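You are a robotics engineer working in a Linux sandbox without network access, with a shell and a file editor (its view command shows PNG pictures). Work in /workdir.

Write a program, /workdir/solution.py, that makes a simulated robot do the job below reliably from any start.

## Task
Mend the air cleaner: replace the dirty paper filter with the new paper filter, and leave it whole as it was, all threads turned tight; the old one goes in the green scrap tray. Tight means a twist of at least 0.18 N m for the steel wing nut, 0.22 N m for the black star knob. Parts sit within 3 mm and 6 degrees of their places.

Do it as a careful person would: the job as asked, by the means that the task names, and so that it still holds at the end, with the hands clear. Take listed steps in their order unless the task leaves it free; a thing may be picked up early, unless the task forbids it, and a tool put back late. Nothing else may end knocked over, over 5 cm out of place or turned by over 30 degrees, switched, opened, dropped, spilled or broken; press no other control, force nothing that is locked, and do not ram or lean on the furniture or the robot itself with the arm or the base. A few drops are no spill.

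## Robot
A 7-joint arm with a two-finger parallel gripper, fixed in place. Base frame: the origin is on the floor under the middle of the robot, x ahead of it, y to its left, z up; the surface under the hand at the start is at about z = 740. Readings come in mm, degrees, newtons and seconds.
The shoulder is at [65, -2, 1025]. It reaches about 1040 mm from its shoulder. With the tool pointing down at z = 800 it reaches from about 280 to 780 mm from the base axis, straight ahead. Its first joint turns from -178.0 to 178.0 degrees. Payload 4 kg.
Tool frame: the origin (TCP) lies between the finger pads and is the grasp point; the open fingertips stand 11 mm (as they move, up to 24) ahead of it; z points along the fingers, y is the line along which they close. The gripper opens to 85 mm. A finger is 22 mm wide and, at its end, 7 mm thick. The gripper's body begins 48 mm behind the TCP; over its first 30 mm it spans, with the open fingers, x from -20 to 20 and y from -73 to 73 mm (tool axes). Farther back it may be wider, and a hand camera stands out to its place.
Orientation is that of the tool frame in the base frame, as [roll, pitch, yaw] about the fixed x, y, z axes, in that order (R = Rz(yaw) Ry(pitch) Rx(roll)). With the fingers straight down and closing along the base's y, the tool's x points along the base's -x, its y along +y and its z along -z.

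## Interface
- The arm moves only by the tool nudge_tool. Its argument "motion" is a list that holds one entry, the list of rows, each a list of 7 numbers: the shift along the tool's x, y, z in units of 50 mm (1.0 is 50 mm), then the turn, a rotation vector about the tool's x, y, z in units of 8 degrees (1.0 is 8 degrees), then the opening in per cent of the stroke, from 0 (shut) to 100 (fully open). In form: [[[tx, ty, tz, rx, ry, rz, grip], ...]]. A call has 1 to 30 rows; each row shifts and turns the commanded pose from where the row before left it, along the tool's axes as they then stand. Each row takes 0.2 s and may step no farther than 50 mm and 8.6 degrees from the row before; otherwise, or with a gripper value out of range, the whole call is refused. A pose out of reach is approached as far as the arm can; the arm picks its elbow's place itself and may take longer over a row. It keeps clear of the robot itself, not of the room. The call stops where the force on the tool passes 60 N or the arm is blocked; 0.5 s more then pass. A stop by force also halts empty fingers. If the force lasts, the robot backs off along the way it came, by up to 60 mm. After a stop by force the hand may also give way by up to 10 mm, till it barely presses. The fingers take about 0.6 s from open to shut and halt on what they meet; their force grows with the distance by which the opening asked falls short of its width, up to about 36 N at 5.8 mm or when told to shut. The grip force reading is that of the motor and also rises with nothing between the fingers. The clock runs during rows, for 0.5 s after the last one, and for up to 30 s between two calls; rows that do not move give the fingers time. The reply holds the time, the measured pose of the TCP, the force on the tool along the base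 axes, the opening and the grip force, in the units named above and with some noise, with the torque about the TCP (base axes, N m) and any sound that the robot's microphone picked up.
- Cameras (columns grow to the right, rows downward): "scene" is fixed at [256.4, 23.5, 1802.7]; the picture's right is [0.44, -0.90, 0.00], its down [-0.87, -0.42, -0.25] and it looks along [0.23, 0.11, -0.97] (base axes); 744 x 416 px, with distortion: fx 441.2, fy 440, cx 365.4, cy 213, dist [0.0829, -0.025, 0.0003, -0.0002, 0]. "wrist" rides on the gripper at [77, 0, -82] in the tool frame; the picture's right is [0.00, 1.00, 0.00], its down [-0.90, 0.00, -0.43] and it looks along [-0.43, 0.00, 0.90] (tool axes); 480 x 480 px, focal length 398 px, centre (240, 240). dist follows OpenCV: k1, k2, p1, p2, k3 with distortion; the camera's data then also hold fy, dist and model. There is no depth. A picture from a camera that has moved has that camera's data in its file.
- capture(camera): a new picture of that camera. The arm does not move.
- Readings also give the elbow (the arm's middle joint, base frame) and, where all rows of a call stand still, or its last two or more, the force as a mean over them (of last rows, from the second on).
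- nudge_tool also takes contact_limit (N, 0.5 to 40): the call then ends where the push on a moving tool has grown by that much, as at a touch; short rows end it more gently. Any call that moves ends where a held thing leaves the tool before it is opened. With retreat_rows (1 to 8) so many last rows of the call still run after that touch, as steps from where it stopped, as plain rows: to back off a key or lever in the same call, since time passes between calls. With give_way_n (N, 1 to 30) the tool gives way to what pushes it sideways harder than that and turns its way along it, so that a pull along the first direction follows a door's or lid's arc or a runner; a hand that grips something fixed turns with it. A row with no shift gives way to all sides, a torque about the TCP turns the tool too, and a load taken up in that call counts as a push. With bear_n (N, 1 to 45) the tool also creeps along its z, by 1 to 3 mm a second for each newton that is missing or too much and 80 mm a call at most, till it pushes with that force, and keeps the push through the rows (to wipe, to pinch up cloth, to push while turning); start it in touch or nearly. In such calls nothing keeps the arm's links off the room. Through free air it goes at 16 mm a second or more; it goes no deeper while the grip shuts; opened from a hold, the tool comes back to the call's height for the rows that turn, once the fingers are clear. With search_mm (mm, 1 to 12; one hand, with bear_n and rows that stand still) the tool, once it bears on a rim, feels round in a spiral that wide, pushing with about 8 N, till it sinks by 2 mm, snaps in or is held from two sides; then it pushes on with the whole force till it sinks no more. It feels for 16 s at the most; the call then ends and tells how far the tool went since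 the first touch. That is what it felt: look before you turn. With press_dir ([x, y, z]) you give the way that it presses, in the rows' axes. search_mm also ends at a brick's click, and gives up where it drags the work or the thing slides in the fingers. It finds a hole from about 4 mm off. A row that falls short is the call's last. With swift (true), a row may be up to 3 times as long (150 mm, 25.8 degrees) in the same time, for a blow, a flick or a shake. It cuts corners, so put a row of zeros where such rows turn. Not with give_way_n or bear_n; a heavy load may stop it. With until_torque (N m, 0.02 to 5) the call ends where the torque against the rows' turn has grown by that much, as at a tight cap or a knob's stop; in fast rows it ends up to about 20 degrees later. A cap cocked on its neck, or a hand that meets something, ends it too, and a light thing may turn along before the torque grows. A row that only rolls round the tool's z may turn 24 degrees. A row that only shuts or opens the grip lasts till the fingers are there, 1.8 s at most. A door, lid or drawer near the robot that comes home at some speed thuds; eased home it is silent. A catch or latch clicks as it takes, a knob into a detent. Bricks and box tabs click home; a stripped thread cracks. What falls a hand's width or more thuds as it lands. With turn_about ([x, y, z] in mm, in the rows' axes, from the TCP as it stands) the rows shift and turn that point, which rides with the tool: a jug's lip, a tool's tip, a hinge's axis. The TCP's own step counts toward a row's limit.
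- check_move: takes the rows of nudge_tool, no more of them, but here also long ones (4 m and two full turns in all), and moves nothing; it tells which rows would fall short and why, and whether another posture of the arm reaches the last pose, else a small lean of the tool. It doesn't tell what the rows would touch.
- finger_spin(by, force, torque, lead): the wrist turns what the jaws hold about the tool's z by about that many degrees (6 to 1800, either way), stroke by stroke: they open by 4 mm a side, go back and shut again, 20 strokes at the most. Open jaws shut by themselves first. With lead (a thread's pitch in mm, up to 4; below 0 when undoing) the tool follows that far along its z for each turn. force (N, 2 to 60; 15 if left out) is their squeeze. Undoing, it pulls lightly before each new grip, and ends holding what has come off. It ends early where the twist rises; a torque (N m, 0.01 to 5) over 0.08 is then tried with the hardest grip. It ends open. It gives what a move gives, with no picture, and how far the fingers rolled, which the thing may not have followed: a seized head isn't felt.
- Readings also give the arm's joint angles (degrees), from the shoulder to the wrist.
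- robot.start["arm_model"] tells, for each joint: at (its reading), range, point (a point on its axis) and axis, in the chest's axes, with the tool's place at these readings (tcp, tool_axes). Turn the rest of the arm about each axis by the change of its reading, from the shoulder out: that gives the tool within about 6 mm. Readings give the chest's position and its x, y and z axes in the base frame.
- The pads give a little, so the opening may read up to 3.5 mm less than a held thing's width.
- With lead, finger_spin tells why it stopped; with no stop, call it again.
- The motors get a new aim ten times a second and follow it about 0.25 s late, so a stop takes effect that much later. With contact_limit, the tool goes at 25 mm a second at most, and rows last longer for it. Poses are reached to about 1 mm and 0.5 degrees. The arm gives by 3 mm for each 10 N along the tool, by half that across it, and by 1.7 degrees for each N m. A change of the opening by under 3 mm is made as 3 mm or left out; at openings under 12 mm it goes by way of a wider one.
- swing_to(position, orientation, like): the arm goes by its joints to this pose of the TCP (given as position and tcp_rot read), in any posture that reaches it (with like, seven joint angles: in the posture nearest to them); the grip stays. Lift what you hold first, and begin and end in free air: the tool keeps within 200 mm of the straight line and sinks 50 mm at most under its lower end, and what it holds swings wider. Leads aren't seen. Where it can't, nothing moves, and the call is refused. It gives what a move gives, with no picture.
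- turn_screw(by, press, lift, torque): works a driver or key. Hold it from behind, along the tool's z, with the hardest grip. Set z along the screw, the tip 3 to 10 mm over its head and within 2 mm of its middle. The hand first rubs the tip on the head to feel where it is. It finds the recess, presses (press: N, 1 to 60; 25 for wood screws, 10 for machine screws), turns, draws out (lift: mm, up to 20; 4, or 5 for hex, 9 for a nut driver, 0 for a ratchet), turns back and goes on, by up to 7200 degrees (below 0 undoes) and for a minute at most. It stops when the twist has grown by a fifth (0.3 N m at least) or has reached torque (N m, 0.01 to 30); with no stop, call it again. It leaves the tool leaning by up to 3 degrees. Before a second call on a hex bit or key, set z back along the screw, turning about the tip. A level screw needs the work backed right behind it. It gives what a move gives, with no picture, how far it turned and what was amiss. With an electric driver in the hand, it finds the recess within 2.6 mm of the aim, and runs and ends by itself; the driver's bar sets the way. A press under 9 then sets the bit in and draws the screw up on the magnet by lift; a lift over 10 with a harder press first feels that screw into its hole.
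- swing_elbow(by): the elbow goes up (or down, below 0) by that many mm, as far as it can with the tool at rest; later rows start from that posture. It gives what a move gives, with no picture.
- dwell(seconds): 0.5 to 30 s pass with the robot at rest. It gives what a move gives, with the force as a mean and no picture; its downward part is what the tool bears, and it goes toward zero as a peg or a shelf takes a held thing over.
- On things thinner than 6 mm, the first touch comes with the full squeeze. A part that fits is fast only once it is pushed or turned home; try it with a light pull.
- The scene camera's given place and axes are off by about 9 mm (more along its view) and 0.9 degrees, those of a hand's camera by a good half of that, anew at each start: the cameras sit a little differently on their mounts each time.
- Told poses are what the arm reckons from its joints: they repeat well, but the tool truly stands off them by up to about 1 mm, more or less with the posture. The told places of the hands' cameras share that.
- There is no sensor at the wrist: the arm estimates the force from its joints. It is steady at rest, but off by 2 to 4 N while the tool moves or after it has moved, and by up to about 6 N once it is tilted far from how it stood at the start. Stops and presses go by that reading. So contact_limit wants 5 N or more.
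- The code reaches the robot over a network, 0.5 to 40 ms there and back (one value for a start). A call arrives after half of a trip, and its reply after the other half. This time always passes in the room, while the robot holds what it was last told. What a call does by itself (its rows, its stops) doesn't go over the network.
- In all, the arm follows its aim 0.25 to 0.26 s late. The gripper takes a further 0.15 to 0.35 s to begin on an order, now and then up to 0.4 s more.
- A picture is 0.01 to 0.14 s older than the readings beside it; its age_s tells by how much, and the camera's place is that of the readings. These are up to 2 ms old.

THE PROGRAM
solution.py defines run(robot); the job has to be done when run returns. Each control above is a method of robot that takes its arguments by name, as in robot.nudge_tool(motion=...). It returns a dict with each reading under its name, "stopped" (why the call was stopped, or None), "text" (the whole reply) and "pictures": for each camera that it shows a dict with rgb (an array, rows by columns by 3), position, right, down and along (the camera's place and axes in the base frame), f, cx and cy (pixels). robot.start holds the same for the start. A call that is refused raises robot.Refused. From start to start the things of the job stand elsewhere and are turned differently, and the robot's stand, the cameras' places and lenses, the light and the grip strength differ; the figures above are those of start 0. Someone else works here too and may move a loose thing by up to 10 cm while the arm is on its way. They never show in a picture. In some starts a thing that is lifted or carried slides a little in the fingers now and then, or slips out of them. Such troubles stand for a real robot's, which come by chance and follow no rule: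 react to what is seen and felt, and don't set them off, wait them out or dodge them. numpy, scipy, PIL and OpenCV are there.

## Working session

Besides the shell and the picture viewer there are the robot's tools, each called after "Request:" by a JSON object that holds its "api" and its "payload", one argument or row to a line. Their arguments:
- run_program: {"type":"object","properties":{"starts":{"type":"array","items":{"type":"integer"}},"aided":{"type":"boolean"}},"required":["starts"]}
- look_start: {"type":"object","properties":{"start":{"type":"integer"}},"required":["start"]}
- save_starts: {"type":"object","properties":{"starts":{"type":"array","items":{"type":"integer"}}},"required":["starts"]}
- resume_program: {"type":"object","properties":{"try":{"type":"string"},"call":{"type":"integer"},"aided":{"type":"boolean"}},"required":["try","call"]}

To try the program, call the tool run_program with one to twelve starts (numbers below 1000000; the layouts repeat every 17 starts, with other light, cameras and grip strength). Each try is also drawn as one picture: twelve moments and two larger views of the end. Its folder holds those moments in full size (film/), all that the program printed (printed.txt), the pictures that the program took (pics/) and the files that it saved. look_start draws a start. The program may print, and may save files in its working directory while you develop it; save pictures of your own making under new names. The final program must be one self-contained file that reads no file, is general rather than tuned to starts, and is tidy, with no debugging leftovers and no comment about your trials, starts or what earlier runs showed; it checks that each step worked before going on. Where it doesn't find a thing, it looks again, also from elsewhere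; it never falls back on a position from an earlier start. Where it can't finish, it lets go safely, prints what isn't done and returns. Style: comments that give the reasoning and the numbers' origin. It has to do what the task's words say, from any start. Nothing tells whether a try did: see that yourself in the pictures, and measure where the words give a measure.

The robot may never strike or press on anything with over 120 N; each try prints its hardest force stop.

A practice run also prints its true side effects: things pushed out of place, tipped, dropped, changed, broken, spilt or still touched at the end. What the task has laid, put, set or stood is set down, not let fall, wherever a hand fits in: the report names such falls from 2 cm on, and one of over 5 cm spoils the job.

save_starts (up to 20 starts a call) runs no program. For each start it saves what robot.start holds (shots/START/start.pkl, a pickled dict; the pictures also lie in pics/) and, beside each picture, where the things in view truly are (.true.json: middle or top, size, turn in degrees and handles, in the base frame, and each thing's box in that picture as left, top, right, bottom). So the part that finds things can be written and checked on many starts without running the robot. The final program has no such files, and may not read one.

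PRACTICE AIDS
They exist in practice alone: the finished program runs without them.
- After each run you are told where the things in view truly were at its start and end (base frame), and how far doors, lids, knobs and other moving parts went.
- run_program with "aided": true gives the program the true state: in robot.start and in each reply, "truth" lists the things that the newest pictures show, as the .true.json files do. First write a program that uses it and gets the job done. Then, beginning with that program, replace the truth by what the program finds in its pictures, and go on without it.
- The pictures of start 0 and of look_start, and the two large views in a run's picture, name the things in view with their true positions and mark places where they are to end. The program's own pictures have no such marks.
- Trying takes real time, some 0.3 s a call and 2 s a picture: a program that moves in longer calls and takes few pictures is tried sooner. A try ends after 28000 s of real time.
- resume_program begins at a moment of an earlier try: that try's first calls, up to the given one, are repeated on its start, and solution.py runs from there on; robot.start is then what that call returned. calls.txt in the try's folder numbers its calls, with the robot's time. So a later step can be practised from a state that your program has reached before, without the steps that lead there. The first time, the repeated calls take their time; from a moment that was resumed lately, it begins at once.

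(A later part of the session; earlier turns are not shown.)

```bash
cd /workdir; sed -n 330,660p dev/src/e_job.py
```

```text
        pose = Pose(bench.on_stud(height), bench.stacked[part].yaw)
        if part.lead:
            yaw = nearest(pose.yaw, part.shape.period, arm.easy_yaw(pose.foot) - 45)
        arm.go(pose.foot + (part.shape.height + 32) * UP, yaw)
        arm.sink(pose.foot + part.hold * UP, stride=3.0)
        if part.lead:
            return self.regrip(part, pose, yaw, firm=True)
        seen = self.look().refine(part.shape, pose, sideways=1.0)
        if not self.close_on(part, seen if seen.score > SURE else pose, part.width):
            raise Mishap(f"the {part.name} could not be gripped")

    def slide(self, height):
        """Move the held part along the stud till its foot is at a height. Where its hole catches
        on the stud's tip or collar, back off and try a little to the side."""
        arm, bench = self.arm, self.bench
        for shift in self.SPIRAL:
            target = self.grasp.hand_for(bench.on_stud(height) + [*shift, 0], arm.yaw, arm.pitch)
            target[2] = max(target[2], bench.height + LOWEST_HAND)
            arm.move([*target[:2], arm.position[2]])
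            if arm.feel(target) or abs(target[2] - arm.tcp[2]) < 3.5:
                return
            arm.move(arm.position + 3.5 * np.sign(arm.tcp[2] - target[2]) * UP)
        raise Mishap(f"the {self.grasp.part.name} is stuck on the stud")

    def take_off(self, part):
        """End with the part in the hand, clear of the stack."""
        if part in self.bench.loose:
            return self.pick(part)
        self.grip_on_stud(part)
        if part.lead:
            self.unscrew(part)
        del self.bench.stacked[part]
        self.slide(part.entry + 6)

    def bring(self, part):
        """Fetch a part and hold it just above where it enters the stack."""
        arm, bench = self.arm, self.bench
        self.pick(part)
        if abs(self.grasp.level) > 1 and (part.lead or part is COVER):
            self.park()     # these have to be turned, which takes an upright hand
            self.pick(part)
        grasp, easy = self.grasp, arm.easy_yaw(bench.stud.foot)
        yaw = easy + 155 if part.lead else easy
        if part is COVER:
            yaw = easy + np.clip(nearest(self.label - grasp.turn - easy, 360, 0), -150, 150)
        gripped = None if part.soft else self.see_held()
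        self.travel(grasp.hand_for(bench.stud.foot, yaw, grasp.level), yaw, grasp.level)
        if not part.soft:
            # The camera tells the distance along its view less well: 0.6 mm in x for each in z.
            shift = self.see_held() - gripped
            if abs(shift[0] + 0.6 * shift[2]) > 1.0:
                grasp.offset = grasp.offset + shift * [1, 0, 1]
        arm.sink(grasp.hand_for(bench.on_stud(part.entry + 12), yaw, grasp.level))

    def square_cover(self):
        """Turn the seated cover till its label faces the way it did. The reading is good to a degree."""
        arm, bench = self.arm, self.bench
        for _ in range(4):
            label = label_bearing(self.look_round(bench.on_stud(KNOB.seat + KNOB.hold + 8)), bench.on_stud(COVER.seat))
            error = nearest(label - self.label, 360, 0)
            if abs(error) < 2.1:
                return
            self.grip_on_stud(COVER, arm.easy_yaw(bench.stud.foot) + error / 2)
            arm.roll(arm.yaw - error, sweep=4)
            self.let_go()
            self.sight(COVER)
        raise Mishap("the cover does not stay turned as it was")

    # ---- threads

    def regrip(self, part, pose, start, firm):
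        """With the fingers open round a nut or knob, turn them to a yaw near `start` that suits
        it, and shut them."""
        arm, bench = self.arm, self.bench
        across = 0 if firm else part.across
        for _ in range(3):
            bench.stack(part, pose)
            arm.roll(nearest(pose.yaw + across, part.shape.period, start))
            seen = self.look().find(part.shape, bench.stacked[part], 1, pose.yaw + np.arange(-30, 31, 6),
                                    sideways=0.15, height=1.0)
            if seen.score > SURE - 0.1:
                bench.stack(part, seen)
            pose = bench.stacked[part]
            yaw, position = nearest(pose.yaw + across, part.shape.period, arm.yaw), pose.foot + part.hold * UP
            if abs(yaw - arm.yaw) > 3 or np.linalg.norm(position - arm.position) > 0.6:
                arm.move(position, yaw)
            if self.close_on(part, pose, part.firm if firm else part.width):
                return
        raise Mishap(f"the {part.name} could not be gripped")

    def is_caught(self):
        """Pull on the gripped nut or knob by 2.5 mm, about 8 N. If the thread holds it,
        the arm gives instead of rising."""
        arm = self.arm
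        low, before = arm.position, arm.tcp[2]
        arm.move(low + 2.5 * UP, stride=1.25)
        caught = arm.tcp[2] - before < 1.4
        arm.move(low)
        return caught

    def unscrew(self, part):
        """From the firm grip: break it loose, then undo it stroke by stroke in the carrying grip."""
        arm, easy = self.arm, self.arm.easy_yaw(self.bench.stud.foot)
        arm.roll(arm.yaw + 90, sweep=5)
        for _ in range(24):
            self.regrip(part, self.let_go(), easy - part.stroke / 2, firm=False)
            arm.roll(min(arm.yaw + part.stroke, easy + 160))
            arm.move(arm.position + part.lead * part.stroke / 360 * UP)
            if not self.is_caught():
                return
        raise Mishap(f"the {part.name} did not come off")

    def screw_on(self, part):
        """With the part held on its thread: turn it under a light push till it takes, then till it is tight."""
        arm, easy = self.arm, self.arm.easy_yaw(self.bench.stud.foot)
        start = easy + 155 - part.shape.period / 2
        for _ in range(4):
            arm.move(arm.at_height(arm.tcp[2] - 1.2))
            arm.roll(easy - 155, sweep=8, until_torque=0.5)
            arm.move(arm.at_height(arm.tcp[2]))
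            if self.is_caught():
                break
            self.regrip(part, self.let_go(), start, firm=False)
        else:
            raise Mishap(f"the {part.name} did not take its thread")
        pose = self.let_go()
        for _ in range(24):
            self.regrip(part, pose, start, firm=True)
            felt_tight, wound = self.tighten(easy - 140), arm.true_yaw
            pose = self.let_go()
            # The arm gives by 1.7 degrees per N m, so springing back by 0.55 proves over 0.3 N m.
            if felt_tight and wound - arm.true_yaw > 0.55:
                return self.bench.stack(part, pose)
        raise Mishap(f"the {part.name} did not get tight")

    def tighten(self, end):
        """One stroke to the yaw `end`; True if it got tight on the way. The torque reading is
        noisy (0.12 N m), so a stop is followed up in small steps, and about twice the
        required twist is asked for. Past the seat, the twist grows by 0.02 N m a degree."""
        arm = self.arm
        for _ in range(10):
            if arm.yaw < end + 3 or arm.roll(end, sweep=6, until_torque=0.3):
                break
            twists = []
            while arm.yaw > end - 18 and len(twists) < 20 and (len(twists) < 5 or np.mean(twists[-3:]) > 0.12):
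                arm.roll(arm.yaw - 3)
                twists.append(arm.reading["wrist_torque"][2])
                if len(twists) > 1 and np.mean(twists[-2:]) > 0.42:
                    return True
        return False

    # ---- the steps

    def remove(self, part):
        if part in self.bench.stacked or apart(self.bench.loose[part].foot, self.bench.stud.foot) < 110:
            self.take_off(part)
            self.park()

    def scrap(self, part):
        arm, bench = self.arm, self.bench
        for _ in range(3):
            if part in bench.loose:
                self.travel(bench.loose[TRAY].foot, arm.easy_yaw(bench.loose[TRAY].foot))
                self.locate(TRAY)
                self.locate(part)
                if bench.in_tray(part):
                    return
            self.take_off(part)
            # From 150 mm short of the tray, the camera sees all of it past the held filter.
            place = bench.loose[TRAY].foot
            self.lookout(place[:2] + polar(150, arm.easy_yaw(place)))
            place = self.locate(TRAY).foot + TRAY_FLOOR * UP
            self.set_down(place, arm.easy_yaw(place), self.grasp.level)
        raise Mishap(f"the {part.name} is not in the tray")

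    def install(self, part):
        arm, bench = self.arm, self.bench
        if part in bench.loose:
            self.bring(part)
        else:
            self.grip_on_stud(part)
        height = self.held_pose().foot[2] - bench.height
        self.slide(min(height, part.thread or part.seat) - 1.5)
        if part.lead:
            self.screw_on(part)
        else:
            arm.relax()
            bench.stack(part, Pose(bench.on_stud(part.seat), self.let_go().yaw))
        if abs(self.sight(part) - part.seat) > 2.5:
            raise Mishap(f"the {part.name} is not on its seat")
        if part is COVER:
            self.square_cover()

    # ---- putting mishaps right

    def unload(self):
        """Empty the hand and raise it. What it may still hold, in whatever way, is carried
        to a free patch if it comes along, and lowered by feel before it is let go."""
        arm, bench = self.arm, self.bench
        arm.grip(arm.opening)       # after a slip, the fingers are still on their way
        if self.grasp and arm.width > 5:
            part = self.grasp.part
            spots = bench.free_spots(part, arm.shoulder)
            high = arm.at_height(max(arm.position[2], bench.height + STUD_TOP + 45 + part.shape.height))
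            if spots and arm.probe(arm.within_reach(high, arm.yaw, arm.pitch), stride=2.0):
                arm.probe(arm.within_reach(spots[0][0] + (high[2] - bench.height) * UP, arm.yaw, arm.pitch), stride=5.0)
            arm.probe(arm.at_height(bench.height + max(part.hold / 2, 26)), stride=2.0)
            arm.relax()
        arm.grip(85 if self.grasp else arm.opening)
        self.grasp = None
        high = arm.at_height(max(arm.position[2], bench.height + 255))
        arm.probe(arm.within_reach(high, arm.yaw, arm.pitch), stride=4.0)
        arm.grip(85)

    def suspects(self, trail):
        """Places where a lost part may be, likeliest first; `trail` is where the hand has been."""
        bench = self.bench

        def nearest_first(places):
            return sorted(places, key=lambda place: min(apart(place, been) for been in trail))

        if apart(trail[0], bench.stud.foot) < 50:
            yield bench.stud.foot
        yield from nearest_first(stray for place in trail for stray in bench.strays(self.lookout(0.9 * place)))[:4]
        # A part beside the cleaner or in the tray makes no patch of its own on the wood.
        hidden = [bench.stud.foot + [*polar(68, angle), 0] for angle in range(0, 360, 60)]
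        hidden += [bench.loose[TRAY].to_base(np.array([*polar(32, angle), 0])) for angle in range(45, 360, 90)]
        yield from nearest_first([bench.stud.foot, *hidden, *(np.array([*been[:2], bench.height]) for been in trail)])
        for place in self.LOOKOUTS[:5]:
            yield from nearest_first(bench.strays(self.lookout(place)))[:3]

    def hunt(self, part, trail):
        """Search for a part in any attitude, looking at each suspect place from four sides."""
        arm, bench, shape = self.arm, self.bench, part.shape
        searched = []
        for place in self.suspects(trail):
            if any(apart(place, done) < 20 for done in searched):
                continue
            searched.append(place)
            if apart(place, bench.stud.foot) < 1:
                # Hung on the stud, it may be at any height, but cannot lean far.
                offsets = np.vstack([grid(15, 3) + z * UP for z in np.arange(part.seat - 6, STUD_TOP + 5, 3)])
                most = 35
            else:
                offsets = grid(36, 3) + bench.floor(place + grid(36, 3))[:, None] * UP
                most = 90 if part.soft else 180     # the foam's two ends are alike
            self.travel(place, arm.easy_yaw(place), height=200 + 0.6 * shape.height)
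            pose = triangulate(self.look_round(arm.position), shape, place, offsets, most)
            others = [known for other, known in bench.loose.items() if other is not TRAY]
            if pose.score > SURE and all(apart(shape.support(pose), known.foot) > 15 for known in others):
                return pose
        raise GiveUp(f"the {part.name} is lost")

    def right(self, part, pose):
        """Take a part that leans or lies, with the jaws square to its lean, and stand it up
        as far as the hand's pitch allows. One that is upside down takes two such turns."""
        arm, bench, shape = self.arm, self.bench, part.shape
        opening = part.opening if pose.lean < 40 else 85
        options = []
        for yaw in bearing(pose.axes[:, 2]) + np.arange(0, 360, 180 if 8 < pose.lean < 172 else 30):
            lean = np.dot(Pose.of(pose.foot, pose.axes, yaw).tilt, tool_axes(yaw)[:, 1])
            for pitch in range(self.PITCHES[0], self.PITCHES[1] + 1, 5):
                left = abs(pitch + lean - np.clip(pitch + lean, *self.PITCHES))
                options.append((self.grip_point(part, pose, tool_axes(yaw, pitch)), yaw, pitch,
                                0.8 * left + 0.25 * abs(pitch + lean) + 0.1 * abs(pitch)))
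        position, yaw, pitch = self.choose_hand(part, opening, options)
        arm.grip(opening)
        self.travel(position, yaw, pitch, height=200 + 0.6 * shape.height)
        arm.sink(position + 35 * UP)
        arm.probe(position, stride=2.0)
        if not self.close_on(part, Pose.of(pose.foot, pose.axes, yaw)):
            raise Mishap(f"the {part.name} could not be gripped where it lies")
        grasp, support = self.grasp, shape.support(pose)
        if apart(support, bench.stud.foot) < 0.6 * shape.radius:
            # Hung on the stud, it has to be straightened and centred before it can be drawn off.
            height = pose.foot[2] - bench.height + shape.radius * np.sin(np.radians(pose.lean))
            arm.probe(grasp.hand_for(bench.on_stud(height), yaw, grasp.level), stride=1.0, pitch=grasp.level)
            self.slide(max(height, part.entry) + 6)
        self.park()

    def recover(self, part):
        """Find a part again, and end with it upright on the stud or the bench."""
        bench, trail = self.bench, [self.arm.tcp]
        self.unload()
        if part is None:
            return
        trail.append(self.arm.tcp)
        for known in (bench.loose, bench.stacked):
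            if part in known:
                trail.append(known.pop(part).foot)
        pose = self.hunt(part, [place for i, place in enumerate(trail) if all(apart(place, p) > 40 for p in trail[:i])])
        height = pose.foot[2] - bench.height
        if pose.lean < 5 and apart(pose.foot, bench.stud.foot) < 3:
            bench.stack(part, pose)
        elif pose.lean < 8 and height < 10:
            bench.stand(part, Pose(pose.foot - (height if height < 2.5 else 0) * UP, pose.yaw))
        else:
            self.right(part, pose)

    def mend(self):
        """Work through the steps; each is begun again after a mishap, up to eight times."""
        while self.steps:
            name, step, part = self.steps[0]
            for attempt in range(8):
                try:
                    if attempt:
                        self.recover(part)
                    step(part)
                    break
                except Mishap as mishap:
                    print(f"To {name} went wrong: {mishap}.")
            else:
                raise GiveUp("it went wrong too often")
            del self.steps[0]
        self.lookout(self.LOOKOUTS[0])


def run(robot):
    job = Job(robot)
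    try:
        job.mend()
        print("The air cleaner is mended.")
    except (GiveUp, Mishap, robot.Refused) as reason:
        with suppress(Mishap):
            job.unload()
        print(f"Stopped: {reason}. Not done: {'; '.join(name for name, _, _ in job.steps) or 'raise the hand'}.")
```

```bash
cd /workdir; cat dev/src/a_vision.py
```

```text
"""Replace the paper filter of the air cleaner.

The cleaner is a stack on one upright stud: paper filter, foam sleeve, retainer,
wing nut, cover, star knob. It is stripped from the top, each part being stood on a
free patch of the bench, and built up again around the new filter.

All places come from the wrist camera, by fitting the parts' outlines to the edges in
its pictures. The parts have only about 0.5 mm of play on the stud, so the camera's
mount is first calibrated on the cleaner itself, and each part is looked at again
before it is gripped, in the hand, and after it is let go. A part that is not where
it should be is searched for in every attitude and set upright, and its step begins again.

Units are mm, degrees, N and N m. Heights of parts count from the bench top. The sizes
of the parts and fingers were measured in calibrated pictures of the wrist camera.
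"""
from contextlib import suppress
from dataclasses import dataclass
from functools import cached_property

import cv2
import numpy as np
from scipy.spatial.transform import Rotation

UP = np.array([0.0, 0.0, 1.0])
NO_LINES = np.zeros((0, 6))


# ---------------------------------------------------------------- geometry

def rotation(vector):
    """The matrix of a rotation vector given in degrees."""
    return Rotation.from_rotvec(vector, degrees=True).as_matrix()


def tool_axes(yaw, pitch=0.0):
    """Fingers down. At yaw 0 the camera is on the -x side and the jaws close along y;
    pitch swings the fingertips away from the camera's side."""
    return rotation([0, 0, yaw]) @ rotation([0, -pitch, 0]) @ np.diag([-1.0, 1.0, -1.0])


def bearing(vector):
    return float(np.degrees(np.arctan2(vector[1], vector[0])))


def polar(radius, degrees):
    angle = np.radians(degrees)
    return np.stack([radius * np.cos(angle), radius * np.sin(angle)], -1)


def nearest(angle, period, to):
    """The one of angle + k * period that lies nearest to `to`."""
    return angle + period * round((to - angle) / period)


def unit(vectors):
    return vectors / np.maximum(np.linalg.norm(vectors, axis=-1, keepdims=True), 1e-9)


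def apart(a, b):
    """Horizontal distance."""
    return float(np.hypot(a[0] - b[0], a[1] - b[1]))


def best(poses):
    return max(poses, key=lambda pose: pose.score)


def grid(reach, step):
    """Horizontal offsets that fill a square."""
    ticks = step * np.arange(-round(reach / step), round(reach / step) + 1)
    x, y = np.meshgrid(ticks, ticks)
    return np.c_[x.ravel(), y.ravel(), np.zeros(x.size)]


def fingertip(opening):
    """How far the fingertips stand ahead of the TCP; they swing forward as they shut."""
    return float(np.interp(opening, [17, 30, 42, 55, 68, 85], [24.1, 23.6, 22.3, 20.2, 16.7, 10.9]))


# ---------------------------------------------------------------- shapes

def trace(corners, spacing=3.0):
    """Points along a polyline, each with its direction: rows of six numbers."""
    rows = []
    for a, b in zip(np.array(corners, float), np.array(corners, float)[1:]):
        count = max(1, round(np.linalg.norm(b - a) / spacing))
        rows += [[*(a + (b - a) * (i + 0.5) / count), *unit(b - a)] for i in range(count)]
    return np.array(rows)


def ring(radius, height):
    angles = np.linspace(0, 360, int(np.clip(2 * radius, 16, 56)), endpoint=False)
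    return np.c_[polar(radius, angles), 0 * angles + height, polar(1, angles + 90), 0 * angles]


class Shape:
    """A body of revolution about z, with its origin in the middle of its foot.

    profile: (radius, height) from the foot upward; rings: the circles that show as edges;
    skin: circles on the surface that has the given colour; under: the radii of further rings
    that show only from below; period: the turn after which it looks the same (0 if round).
    """
    period = 0

    def __init__(self, profile, rings, colour=None, skin=(), under=()):
        self.profile = np.array(profile, float)
        self.lines = np.vstack([NO_LINES, *(ring(*circle) for circle in rings)])
        self.under = np.vstack([NO_LINES, *(ring(radius, 0) for radius in under)])
        self.colour = colour
        self.skin = np.vstack([NO_LINES, *(ring(*circle)[::3] for circle in skin)])[:, :3]
        self.radius, self.height = self.profile.max(0)

    @cached_property
    def cloud(self):
        return np.vstack([self.lines, *(ring(*circle) for circle in self.profile)])[:, :3]

    def support(self, pose):
        """The point under the middle of the posed shape, level with its lowest point."""
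        return np.array([*pose.to_base(self.height / 2 * UP)[:2], pose.to_base(self.cloud)[:, 2].min()])

    def contains(self, points):
        radius = np.interp(points[..., 2], self.profile[:, 1], self.profile[:, 0], 0, 0)
        return np.hypot(points[..., 0], points[..., 1]) < radius - 0.3

    def seen(self, points, eye):
        """Which points the body itself does not hide."""
        steps = np.arange(1.0, 1.5 * self.height + 10, 1.5)
        rays = points[:, None] + unit(eye - points)[:, None] * steps[:, None]
        return ~self.contains(rays).any(1)

    def outline(self, eye):
        """The edges that depend on the eye: the two sides of each tall upright wall."""
        rows = [NO_LINES]
        off_axis = np.hypot(eye[0], eye[1])
        for (r, low), (r_above, high) in zip(self.profile, self.profile[1:]):
            if r == r_above and high - low > 30 and off_axis > r + 5:
                for side in (-1, 1):
                    x, y = polar(r, bearing(eye) + side * np.degrees(np.arccos(r / off_axis)))
                    rows.append(trace([(x, y, low + 3), (x, y, high - 3)], 5))
        return np.vstack(rows)

    def edges(self, eye):
        rows = np.vstack([self.lines, self.outline(eye), self.under if eye[2] < 0 else NO_LINES])
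        return rows[self.seen(rows[:, :3], eye)]


class Knob(Shape):
    """Six lobes, one of them along x, from 6.3 to 19.3 mm above the foot of a round hub."""
    period = 60

    def __init__(self):
        super().__init__([(10, 0), (10, 6.2), (17, 6.3), (17, 19.3), (12, 20)], [], "grey", [(4, 20), (10, 20), (11, 6)])

    @staticmethod
    def star(degrees):
        angle = np.radians(6 * degrees)
        return 15.1 + 2.26 * np.cos(angle) - 0.17 * np.cos(2 * angle) - 0.1 * np.cos(3 * angle)

    def contains(self, points):
        x, y, z = np.moveaxis(points, -1, 0)
        inside = np.hypot(x, y) < self.star(np.degrees(np.arctan2(y, x))) - 0.3
        return inside & (z > 6.6) & (z < 19.0)

    def outline(self, eye):
        """Black on black shows no edge, so only the silhouette counts: those stretches of the
        two rims at which either the wall or the face is turned to the eye, but not both."""
        angles = np.arange(0.0, 360.0, 4.0)
        rim = polar(self.star(angles), angles)
        along = unit(polar(self.star(angles + 0.1), angles + 0.1) - rim)
        facing = ((eye[:2] - rim) * along[:, ::-1] * [1, -1]).sum(1) > 0
        rows = np.vstack([np.c_[rim, 0 * angles + z, along, 0 * angles][facing != face_shows]
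                          for z, face_shows in ((6.3, eye[2] < 6.3), (19.3, eye[2] > 19.3))])
        behind = rows[:, None, :3] - unit(eye - rows[:, :3])[:, None] * np.arange(1.0, 20.0)[:, None]
        return rows[~self.contains(behind).any(1)]


class WingNut(Shape):
    """A conical hub with two wings, 2.8 mm thick, along x."""
    period = 180
    WING = np.array([(7.4, 10.0), (9.4, 14.6), (13.5, 16.1), (17.3, 15.1), (18.4, 12.0)])

    def __init__(self):
        super().__init__([(8.4, 0), (7.35, 9.3)], [(8.4, 0), (7.35, 9.3), (4.15, 9.3)], under=[4.15])
        self.radius, self.height = self.WING.max(0)
        crests = [trace([(end * x, side, z) for x, z in self.WING], 1.5)
                  for end in (-1, 1) for side in (-1.4, 1.4)]
        tips = [trace([(end * 18.4, -1.4, 12), (end * 18.4, 1.4, 12)], 1.4) for end in (-1, 1)]
        self.lines = np.vstack([self.lines, *crests, *tips])

    def contains(self, points):
        x, y, z = np.moveaxis(points, -1, 0)
        crest = np.interp(abs(x), self.WING[:, 0], self.WING[:, 1], 0, 0)
        return super().contains(points) | ((abs(y) < 1.2) & (z < crest - 0.3) & (z > abs(x) - 9.5))


class Cleaner(Shape):
    """The assembled cleaner: its dish and cover on a plate that is 6 mm thick."""
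    period = 180
    PLATE = (39.6, 61.4)        # half its sides

    def __init__(self):
        super().__init__(
            [(20, 0), (21, 45.9), (40, 46), (40, 56), (36.2, 56.1), (36.2, 131.5), (33.15, 137.85),
             (21.2, 140.8), (21.2, 152.4), (19.7, 154), (15, 154.1), (17, 174)],
            [(40, 46), (33.15, 137.85), (19.7, 154)], "red", [(28, 139.5), (35, 135), (36.2, 122)])

    def outline(self, eye):
        """Of a side of the plate that faces the eye, the lower edge is the outline."""
        corners = np.array([(1, 1), (-1, 1), (-1, -1), (1, -1), (1, 1)]) * self.PLATE
        rows = [super().outline(eye)]
        for a, b in zip(corners, corners[1:]):
            z = 0 if (eye[:2] - (a + b) / 2) @ (a + b) > 0 else 6
            rows.append(trace([(*a, z), (*b, z)], 6))
        return np.vstack(rows)


class Tray(Shape):
    """An open box whose rim is 127 x 117 mm, 35 mm up."""
    period = 180

    def __init__(self):
        super().__init__([(82, 0), (82, 35)], [(82, 35)], "green", [(20, 4), (38, 4), (54, 30)])
        sides = [[(-52, 58.5 * s, 34), (52, 58.5 * s, 34)] for s in (-1, 1)]
        sides += [[(63.5 * s, -47, 34), (63.5 * s, 47, 34)] for s in (-1, 1)]
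        self.lines = np.vstack([trace(side, 6) for side in sides])

    def contains(self, points):
        return np.zeros(points.shape[:-1], bool)

    def outline(self, eye):
        return NO_LINES


def paper_filter(colour):
    return Shape([(29.1, 0), (29.1, 3.9), (21, 4), (21.1, 51.8), (22.2, 51.9), (22.2, 54.5), (20.75, 56)],
                 [(29.1, 3.9), (22.2, 51.9), (20.75, 56), (4.5, 56)],
                 colour, [(10, 56), (17, 56), (26, 4), (20, 0)], under=[29.1, 4.5])


# ---------------------------------------------------------------- pictures

@dataclass
class Pose:
    """Where a shape stands: the middle of its foot, its turn about its own axis, and the
    tilt of that axis as a rotation vector. `score` is the share of its edges that showed."""
    foot: np.ndarray
    yaw: float = 0.0
    tilt: tuple = (0.0, 0.0, 0.0)
    score: float = 0.0

    @classmethod
    def of(cls, foot, axes, way=None):
        """From a matrix. If a bearing is given, only the lean toward that side is kept."""
        way = bearing(axes[:, 2]) if way is None else way
        lean = bearing((axes[2, 2], axes[:2, 2] @ polar(1, way)))
        tilt = np.array([*polar(lean, way + 90), 0])
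        return cls(foot, bearing(rotation(tilt).T @ axes[:, 0]), tilt)

    @cached_property
    def axes(self):
        return rotation(self.tilt) @ rotation([0, 0, self.yaw])

    @property
    def lean(self):
        return float(np.linalg.norm(self.tilt))

    def to_base(self, points):
        return points @ self.axes.T + self.foot

    def to_own(self, points):
        return (points - self.foot) @ self.axes


class Camera:
    """What is learnt about the wrist camera during a run."""

    def __init__(self):
        self.mount = np.zeros(6)    # its true shift and turn from the told place, in its own axes
        self.margin = 7.0           # how well the fingers' place in the picture is known
        self.wood = None            # the bench's chroma, against which the colour cast is taken out


class Picture:
    def __init__(self, reading, camera):
        data = reading["pictures"]["wrist"]
        self.camera = camera
        self.rgb = np.asarray(data["rgb"], np.float32)
        self.smooth = cv2.GaussianBlur(self.rgb, (0, 0), 0.8)
        self.size = np.array(self.rgb.shape[1::-1])
        self.focal, self.centre = data["f"], np.array([data["cx"], data["cy"]]) - 0.5
        self.told_eye = np.array(data["position"], float)
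        self.told_axes = np.array([data["right"], data["down"], data["along"]], float).T
        self.tcp = np.array(reading["position"], float)
        self.tool = Rotation.from_euler("xyz", reading["tcp_rot"], degrees=True).as_matrix()
        self.opening = reading["gripper_width"]
        self.covered = self.finger_mask()

    @property
    def eye(self):
        return self.told_eye + self.told_axes @ self.camera.mount[:3]

    def project(self, points):
        local = (points - self.eye) @ (self.told_axes @ rotation(self.camera.mount[3:]))
        return local[..., :2] / np.maximum(local[..., 2:], 1.0) * self.focal + self.centre

    def hull(self, points):
        mask = np.zeros(self.rgb.shape[:2], np.uint8)
        pixels = np.clip(self.project(points), -5000, 5000).astype(np.int32)
        return cv2.fillConvexPoly(mask, cv2.convexHull(pixels), 1) > 0

    def finger_mask(self):
        """Each finger as two boxes, pad and links; the picture's border counts as covered too."""
        mask = np.ones(self.rgb.shape[:2], bool)
        mask[3:-3, 3:-3] = False
        half, tip, m = self.opening / 2, fingertip(self.opening), self.camera.margin
        boxes = [((-11 - m, 11 + m), (half - m, half + 14 + m), (tip + m, tip - 40)),
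                 ((-18 - m, 18 + m), (half + 5 - m, 80), (tip - 24 + m, -45))]
        for side in (-1, 1):
            for xs, ys, zs in boxes:
                corners = np.array([(x, side * y, z) for x in xs for y in ys for z in zs])
                mask |= self.hull(corners @ self.tool.T + self.tcp)
        return mask

    def hide(self, shape, pose):
        """Count a held part as covered, with room for it to have slid."""
        cloud = pose.to_base(1.1 * shape.cloud)
        self.covered |= self.hull(np.vstack([cloud, cloud - 10 * UP]))

    def index(self, pixels):
        """Rows and columns of the pixels; what lies outside lands on the covered border."""
        whole = np.clip(np.rint(pixels), 0, self.size - 1).astype(int)
        return whole[..., 1], whole[..., 0]

    @cached_property
    def chroma(self):
        """log(red / green) and log(blue / green), which a shadow leaves nearly unchanged."""
        logs = np.log(cv2.GaussianBlur(self.rgb, (0, 0), 1.5) + 4)
        return logs[..., ::2] - logs[..., 1:2]

    @cached_property
    def colours(self):
        """Against the wood, red parts read about (1, 0), the foam (0, -1), the tray
        (-0.5, -0.05) and anything grey (-0.2, 0.18); the limits lie about half way."""
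        red, blue = np.moveaxis(self.chroma - self.camera.wood, -1, 0)
        green = (red < -0.28) & (red + blue < -0.25)
        return {"red": red > 0.25,
                "yellow": (blue < -0.35) & (abs(red) < 0.25),
                "green": green,
                "grey": (blue - red > 0.16) & (blue < 0.45) & ~green,
                "wood": (abs(blue - red) < 0.2) & (abs(blue + red) < 0.14)}

    @cached_property
    def gradient(self):
        return [cv2.Sobel(self.smooth, cv2.CV_32F, *order) / 8 for order in ((1, 0), (0, 1))]

    @cached_property
    def grain(self):
        """The slope that counts as an edge: well over the median, which is noise and wood grain."""
        return max(2.5, 2.5 * float(np.median(np.linalg.norm(self.gradient[0][::4, ::4], axis=2))))

    @cached_property
    def edge_maps(self):
        """For eight directions of the normal: how clear an edge lies within two pixels."""
        dx, dy = self.gradient
        xx, xy, yy = (dx * dx).sum(2), (dx * dy).sum(2), (dy * dy).sum(2)
        slopes = [np.sqrt(np.maximum(c * c * xx + 2 * c * s * xy + s * s * yy, 0))
                  for c, s in polar(1, np.arange(8) * 22.5).astype(np.float32)]
        maps = []
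        for k in range(8):
            excess = np.maximum(slopes[k] - 1.5 * slopes[k - 4] - self.grain / 2, 0)
            clear = cv2.dilate(excess / (excess + 2 * self.grain), np.ones((3, 3), np.uint8))
            maps.append(np.where(self.covered, 0.2, cv2.GaussianBlur(clear, (0, 0), 0.8)))
        return np.array(maps, np.float32)

    def drawn(self, shape, pose):
        """The shape's visible edge points, their pixels and their normals in the picture."""
        rows = shape.edges(pose.to_own(self.eye))
        pixels = self.project(pose.to_base(rows[:, :3]))
        along = unit(self.project(pose.to_base(rows[:, :3] + 0.1 * rows[:, 3:])) - pixels)
        return rows[:, :3], pixels, along[:, ::-1] * [-1, 1]

    def match(self, shape, pose, reach):
        """For each edge point, the best edge within `reach` pixels along its normal:
        points, edge pixels, normals, weights (0 where there is none)."""
        points, pixels, normals = self.drawn(shape, pose)
        free = ~self.covered[self.index(pixels)]
        points, pixels, normals = points[free], pixels[free], normals[free]
        if not len(points):
            return points, pixels, normals, np.zeros(0)
        steps = np.arange(-reach - 0.5, reach + 0.6, 0.5)
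        probes = (pixels[:, None] + normals[:, None] * steps[:, None]).astype(np.float32)
        dx, dy = (cv2.remap(g, probes, None, cv2.INTER_CUBIC) for g in self.gradient)
        nx, ny = normals.T[:, :, None, None]
        across = np.linalg.norm(dx * nx + dy * ny, axis=2)
        along = np.linalg.norm(dx * ny - dy * nx, axis=2)[:, 1:-1]
        before, slope, after = across[:, :-2], across[:, 1:-1], across[:, 2:]
        peak = (slope >= before) & (slope > after) & (slope > self.grain) & (slope > 1.4 * along)
        strength = peak * slope / (slope + 3 * self.grain)
        chosen = np.arange(len(points)), np.argmax(strength * np.exp(-0.5 * (steps[1:-1] / reach) ** 2), 1)
        bend = np.minimum(before - 2 * slope + after, -1e-6)[chosen]
        shift = steps[1:-1][chosen[1]] + peak[chosen] * 0.25 * (before - after)[chosen] / bend
        return points, pixels + normals * shift[:, None], normals, strength[chosen]

    def score(self, shape, pose):
        """The share of the shape's edge points that have an edge within about a pixel, less if
        the colour is wrong. Hidden points count a little, so a mere corner cannot score well."""
        weights = self.match(shape, pose, 1.0)[3]
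        hidden = len(shape.edges(pose.to_own(self.eye))) - len(weights)
        share = (weights > 0).sum() / max(len(weights) + 0.3 * hidden, 1)
        return float(share * min(1.0, self.coloured(shape, pose)[0] / 0.5))

    def coloured(self, shape, pose, offsets=np.zeros((1, 3))):
        """The share of the shape's skin that has its colour, for each offset of the pose."""
        skin = pose.to_base(shape.skin[shape.seen(shape.skin, pose.to_own(self.eye))])
        if not shape.colour or not len(skin):
            return np.ones(len(offsets))
        where = self.index(self.project(skin + offsets[:, None]))
        return np.where(self.covered[where], 0.25, self.colours[shape.colour][where]).mean(1)

    def likeness(self, shape, pose, offsets):
        """A quick, coarse score for each offset of the pose."""
        scores, colour = np.zeros(len(offsets)), self.coloured(shape, pose, offsets)
        likely = colour > 0.35
        if likely.any():
            points, _, normals = self.drawn(shape, pose)
            bins = np.rint(np.arctan2(normals[:, 1], normals[:, 0]) * 8 / np.pi).astype(int) % 8
            where = self.index(self.project(pose.to_base(points) + offsets[likely, None]))
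            scores[likely] = self.edge_maps[(bins, *where)].sum(1) / max(len(bins), 1) * np.sqrt(colour[likely])
        return scores

    def search(self, shape, around, reach, yaws=None):
        """The likeliest upright poses of the shape within `reach` of a pose, best first.
        The area is cut into tiles, within which the shape is seen from much the same side."""
        if yaws is None:
            yaws = around.yaw + np.arange(0, max(shape.period, 1), 7.5)
        half = min(reach, 25)
        step = 2.5 * np.linalg.norm(around.foot + shape.height * UP - self.eye) / self.focal
        offsets, found = grid(half, min(step, 3.0)), []
        for middle in around.foot + grid(reach - half, 2 * half):
            if (abs(self.project(middle + shape.height / 2 * UP) - self.centre) > 0.6 * self.size).any():
                continue
            for yaw in yaws:
                scores = self.likeness(shape, Pose(middle, yaw), offsets)
                if not scores.any():
                    break
                found.append(Pose(middle + offsets[np.argmax(scores)], yaw, score=scores.max()))
        return sorted(found, key=lambda pose: -pose.score)

    def refine(self, shape, pose, height=0.01, sideways=5.0):
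        """Fit the pose to the edges. The arguments say how far it may be off in height and sideways."""
        def posed(x):
            return [(self, shape, Pose(pose.foot + x[:3], pose.yaw + x[3], pose.tilt))]
        x = fit(posed, np.zeros(4), [sideways, sideways, height, 10 if shape.period else 0.01])
        fitted = posed(x)[0][2]
        fitted.score = self.score(shape, fitted)
        return fitted

    def find(self, shape, around, reach, yaws=None, **freedom):
        """The best fitting pose near `around`; its score tells whether it is the real thing."""
        fits = [self.refine(shape, pose, **freedom) for pose in self.search(shape, around, reach, yaws)[:3]]
        return best([Pose(around.foot, around.yaw), *fits])


def fit(posed, start, spread, reaches=(4, 3, 2, 1.5)):
    """Robust Gauss-Newton fit of parameters x, where posed(x) lists (picture, shape, pose).
    `spread` is how far each parameter is expected to lie from `start`."""
    x, prior = np.array(start, float), 0.25 / np.square(spread)
    for reach in reaches:
        matches = [picture.match(shape, pose, reach) for picture, shape, pose in posed(x)]
        strength = np.concatenate([match[3] for match in matches])

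        def misses(values):
            return np.concatenate([
                ((picture.project(pose.to_base(points)) - pixels) * normals).sum(1)
                for (picture, _, pose), (points, pixels, normals, _) in zip(posed(values), matches)])

        first = misses(x)
        slopes = np.array([(misses(x + 0.01 * e) - first) / 0.01 for e in np.eye(len(x))]).T
        step = np.zeros(len(x))
        for _ in range(4):
            weights = strength / (1 + (2.5 * (first + slopes @ step) / reach) ** 2)
            step = -np.linalg.solve(slopes.T @ (weights[:, None] * slopes) + np.diag(prior),
                                    slopes.T @ (weights * first) + prior * (x - start))
        x = x + step
    posed(x)
    return x


def attitudes(shape, most):
    """Yaws and tilts up to a lean of `most`, so close that any edge is within 3 mm of one."""
    step = np.clip(np.degrees(6 / np.hypot(shape.radius, shape.height / 2)), 7, 20)
    for lean in np.linspace(0, most, round(most / step) + 1):
        for way in np.linspace(0, 360, max(1, round(360 * np.sin(np.radians(lean)) / step)), endpoint=False):
            for yaw in np.arange(0, max(shape.period, 1), step):
                yield yaw, (*polar(lean, way), 0.0)


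def triangulate(pictures, shape, place, offsets, most):
    """The pose, in any attitude, that best fits pictures from several sides.
    The shape's support is tried at each offset from a place."""
    found = []
    for yaw, tilt in attitudes(shape, most):
        pose = Pose(place - shape.support(Pose(np.zeros(3), yaw, tilt)), yaw, tilt)
        scores = sum(picture.likeness(shape, pose, offsets) for picture in pictures)
        found.append(Pose(pose.foot + offsets[np.argmax(scores)], yaw, tilt, scores.max()))

    def refine(pose):
        def posed(x):
            axes = rotation(x[3:]) @ pose.axes
            moved = Pose.of(pose.foot + x[:3] + (pose.axes - axes)[:, 2] * shape.height / 2, axes)
            return [(picture, shape, moved) for picture in pictures]
        fitted = posed(fit(posed, np.zeros(6), [5, 5, 5, 8, 8, 8], reaches=(6, 4, 3, 2, 1.5)))[0][2]
        # The worst view is left out, since something may stand in its way. A pose that had to
        # leave its support counts for less: upside down in mid-air, the knob looks just the same.
        lifted = abs(shape.support(fitted)[2] - shape.support(pose)[2])
        scores = sorted(picture.score(shape, fitted) for picture in pictures)
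        fitted.score = float(np.mean(scores[1:]) - 0.03 * max(lifted - 2, 0))
        return fitted

    return best(map(refine, sorted(found, key=lambda pose: -pose.score)[:8]))


def label_bearing(pictures, foot):
    """Which way the cover's white label faces, from pictures all round. The label spans
    96 degrees of the red wall, from 28 to 62 mm above the foot."""
    angles = np.arange(0.0, 360.0, 0.5)
    wall = foot + np.array([np.c_[polar(36.2, angles), 0 * angles + z] for z in range(34, 58, 4)])
    white = np.zeros(len(angles))
    for picture in pictures:
        where = picture.index(picture.project(wall))
        in_view = ~picture.covered[where] & (np.cos(np.radians(angles - bearing(picture.eye - foot))) > 0.64)
        white += (in_view * np.where(picture.colours["red"][where], -1, 1)).sum(0)
    off_middle = abs((angles[:, None] - angles + 180) % 360 - 180)
    return float(angles[np.argmax(np.clip(51 - off_middle, 0, 6) @ white)])
```

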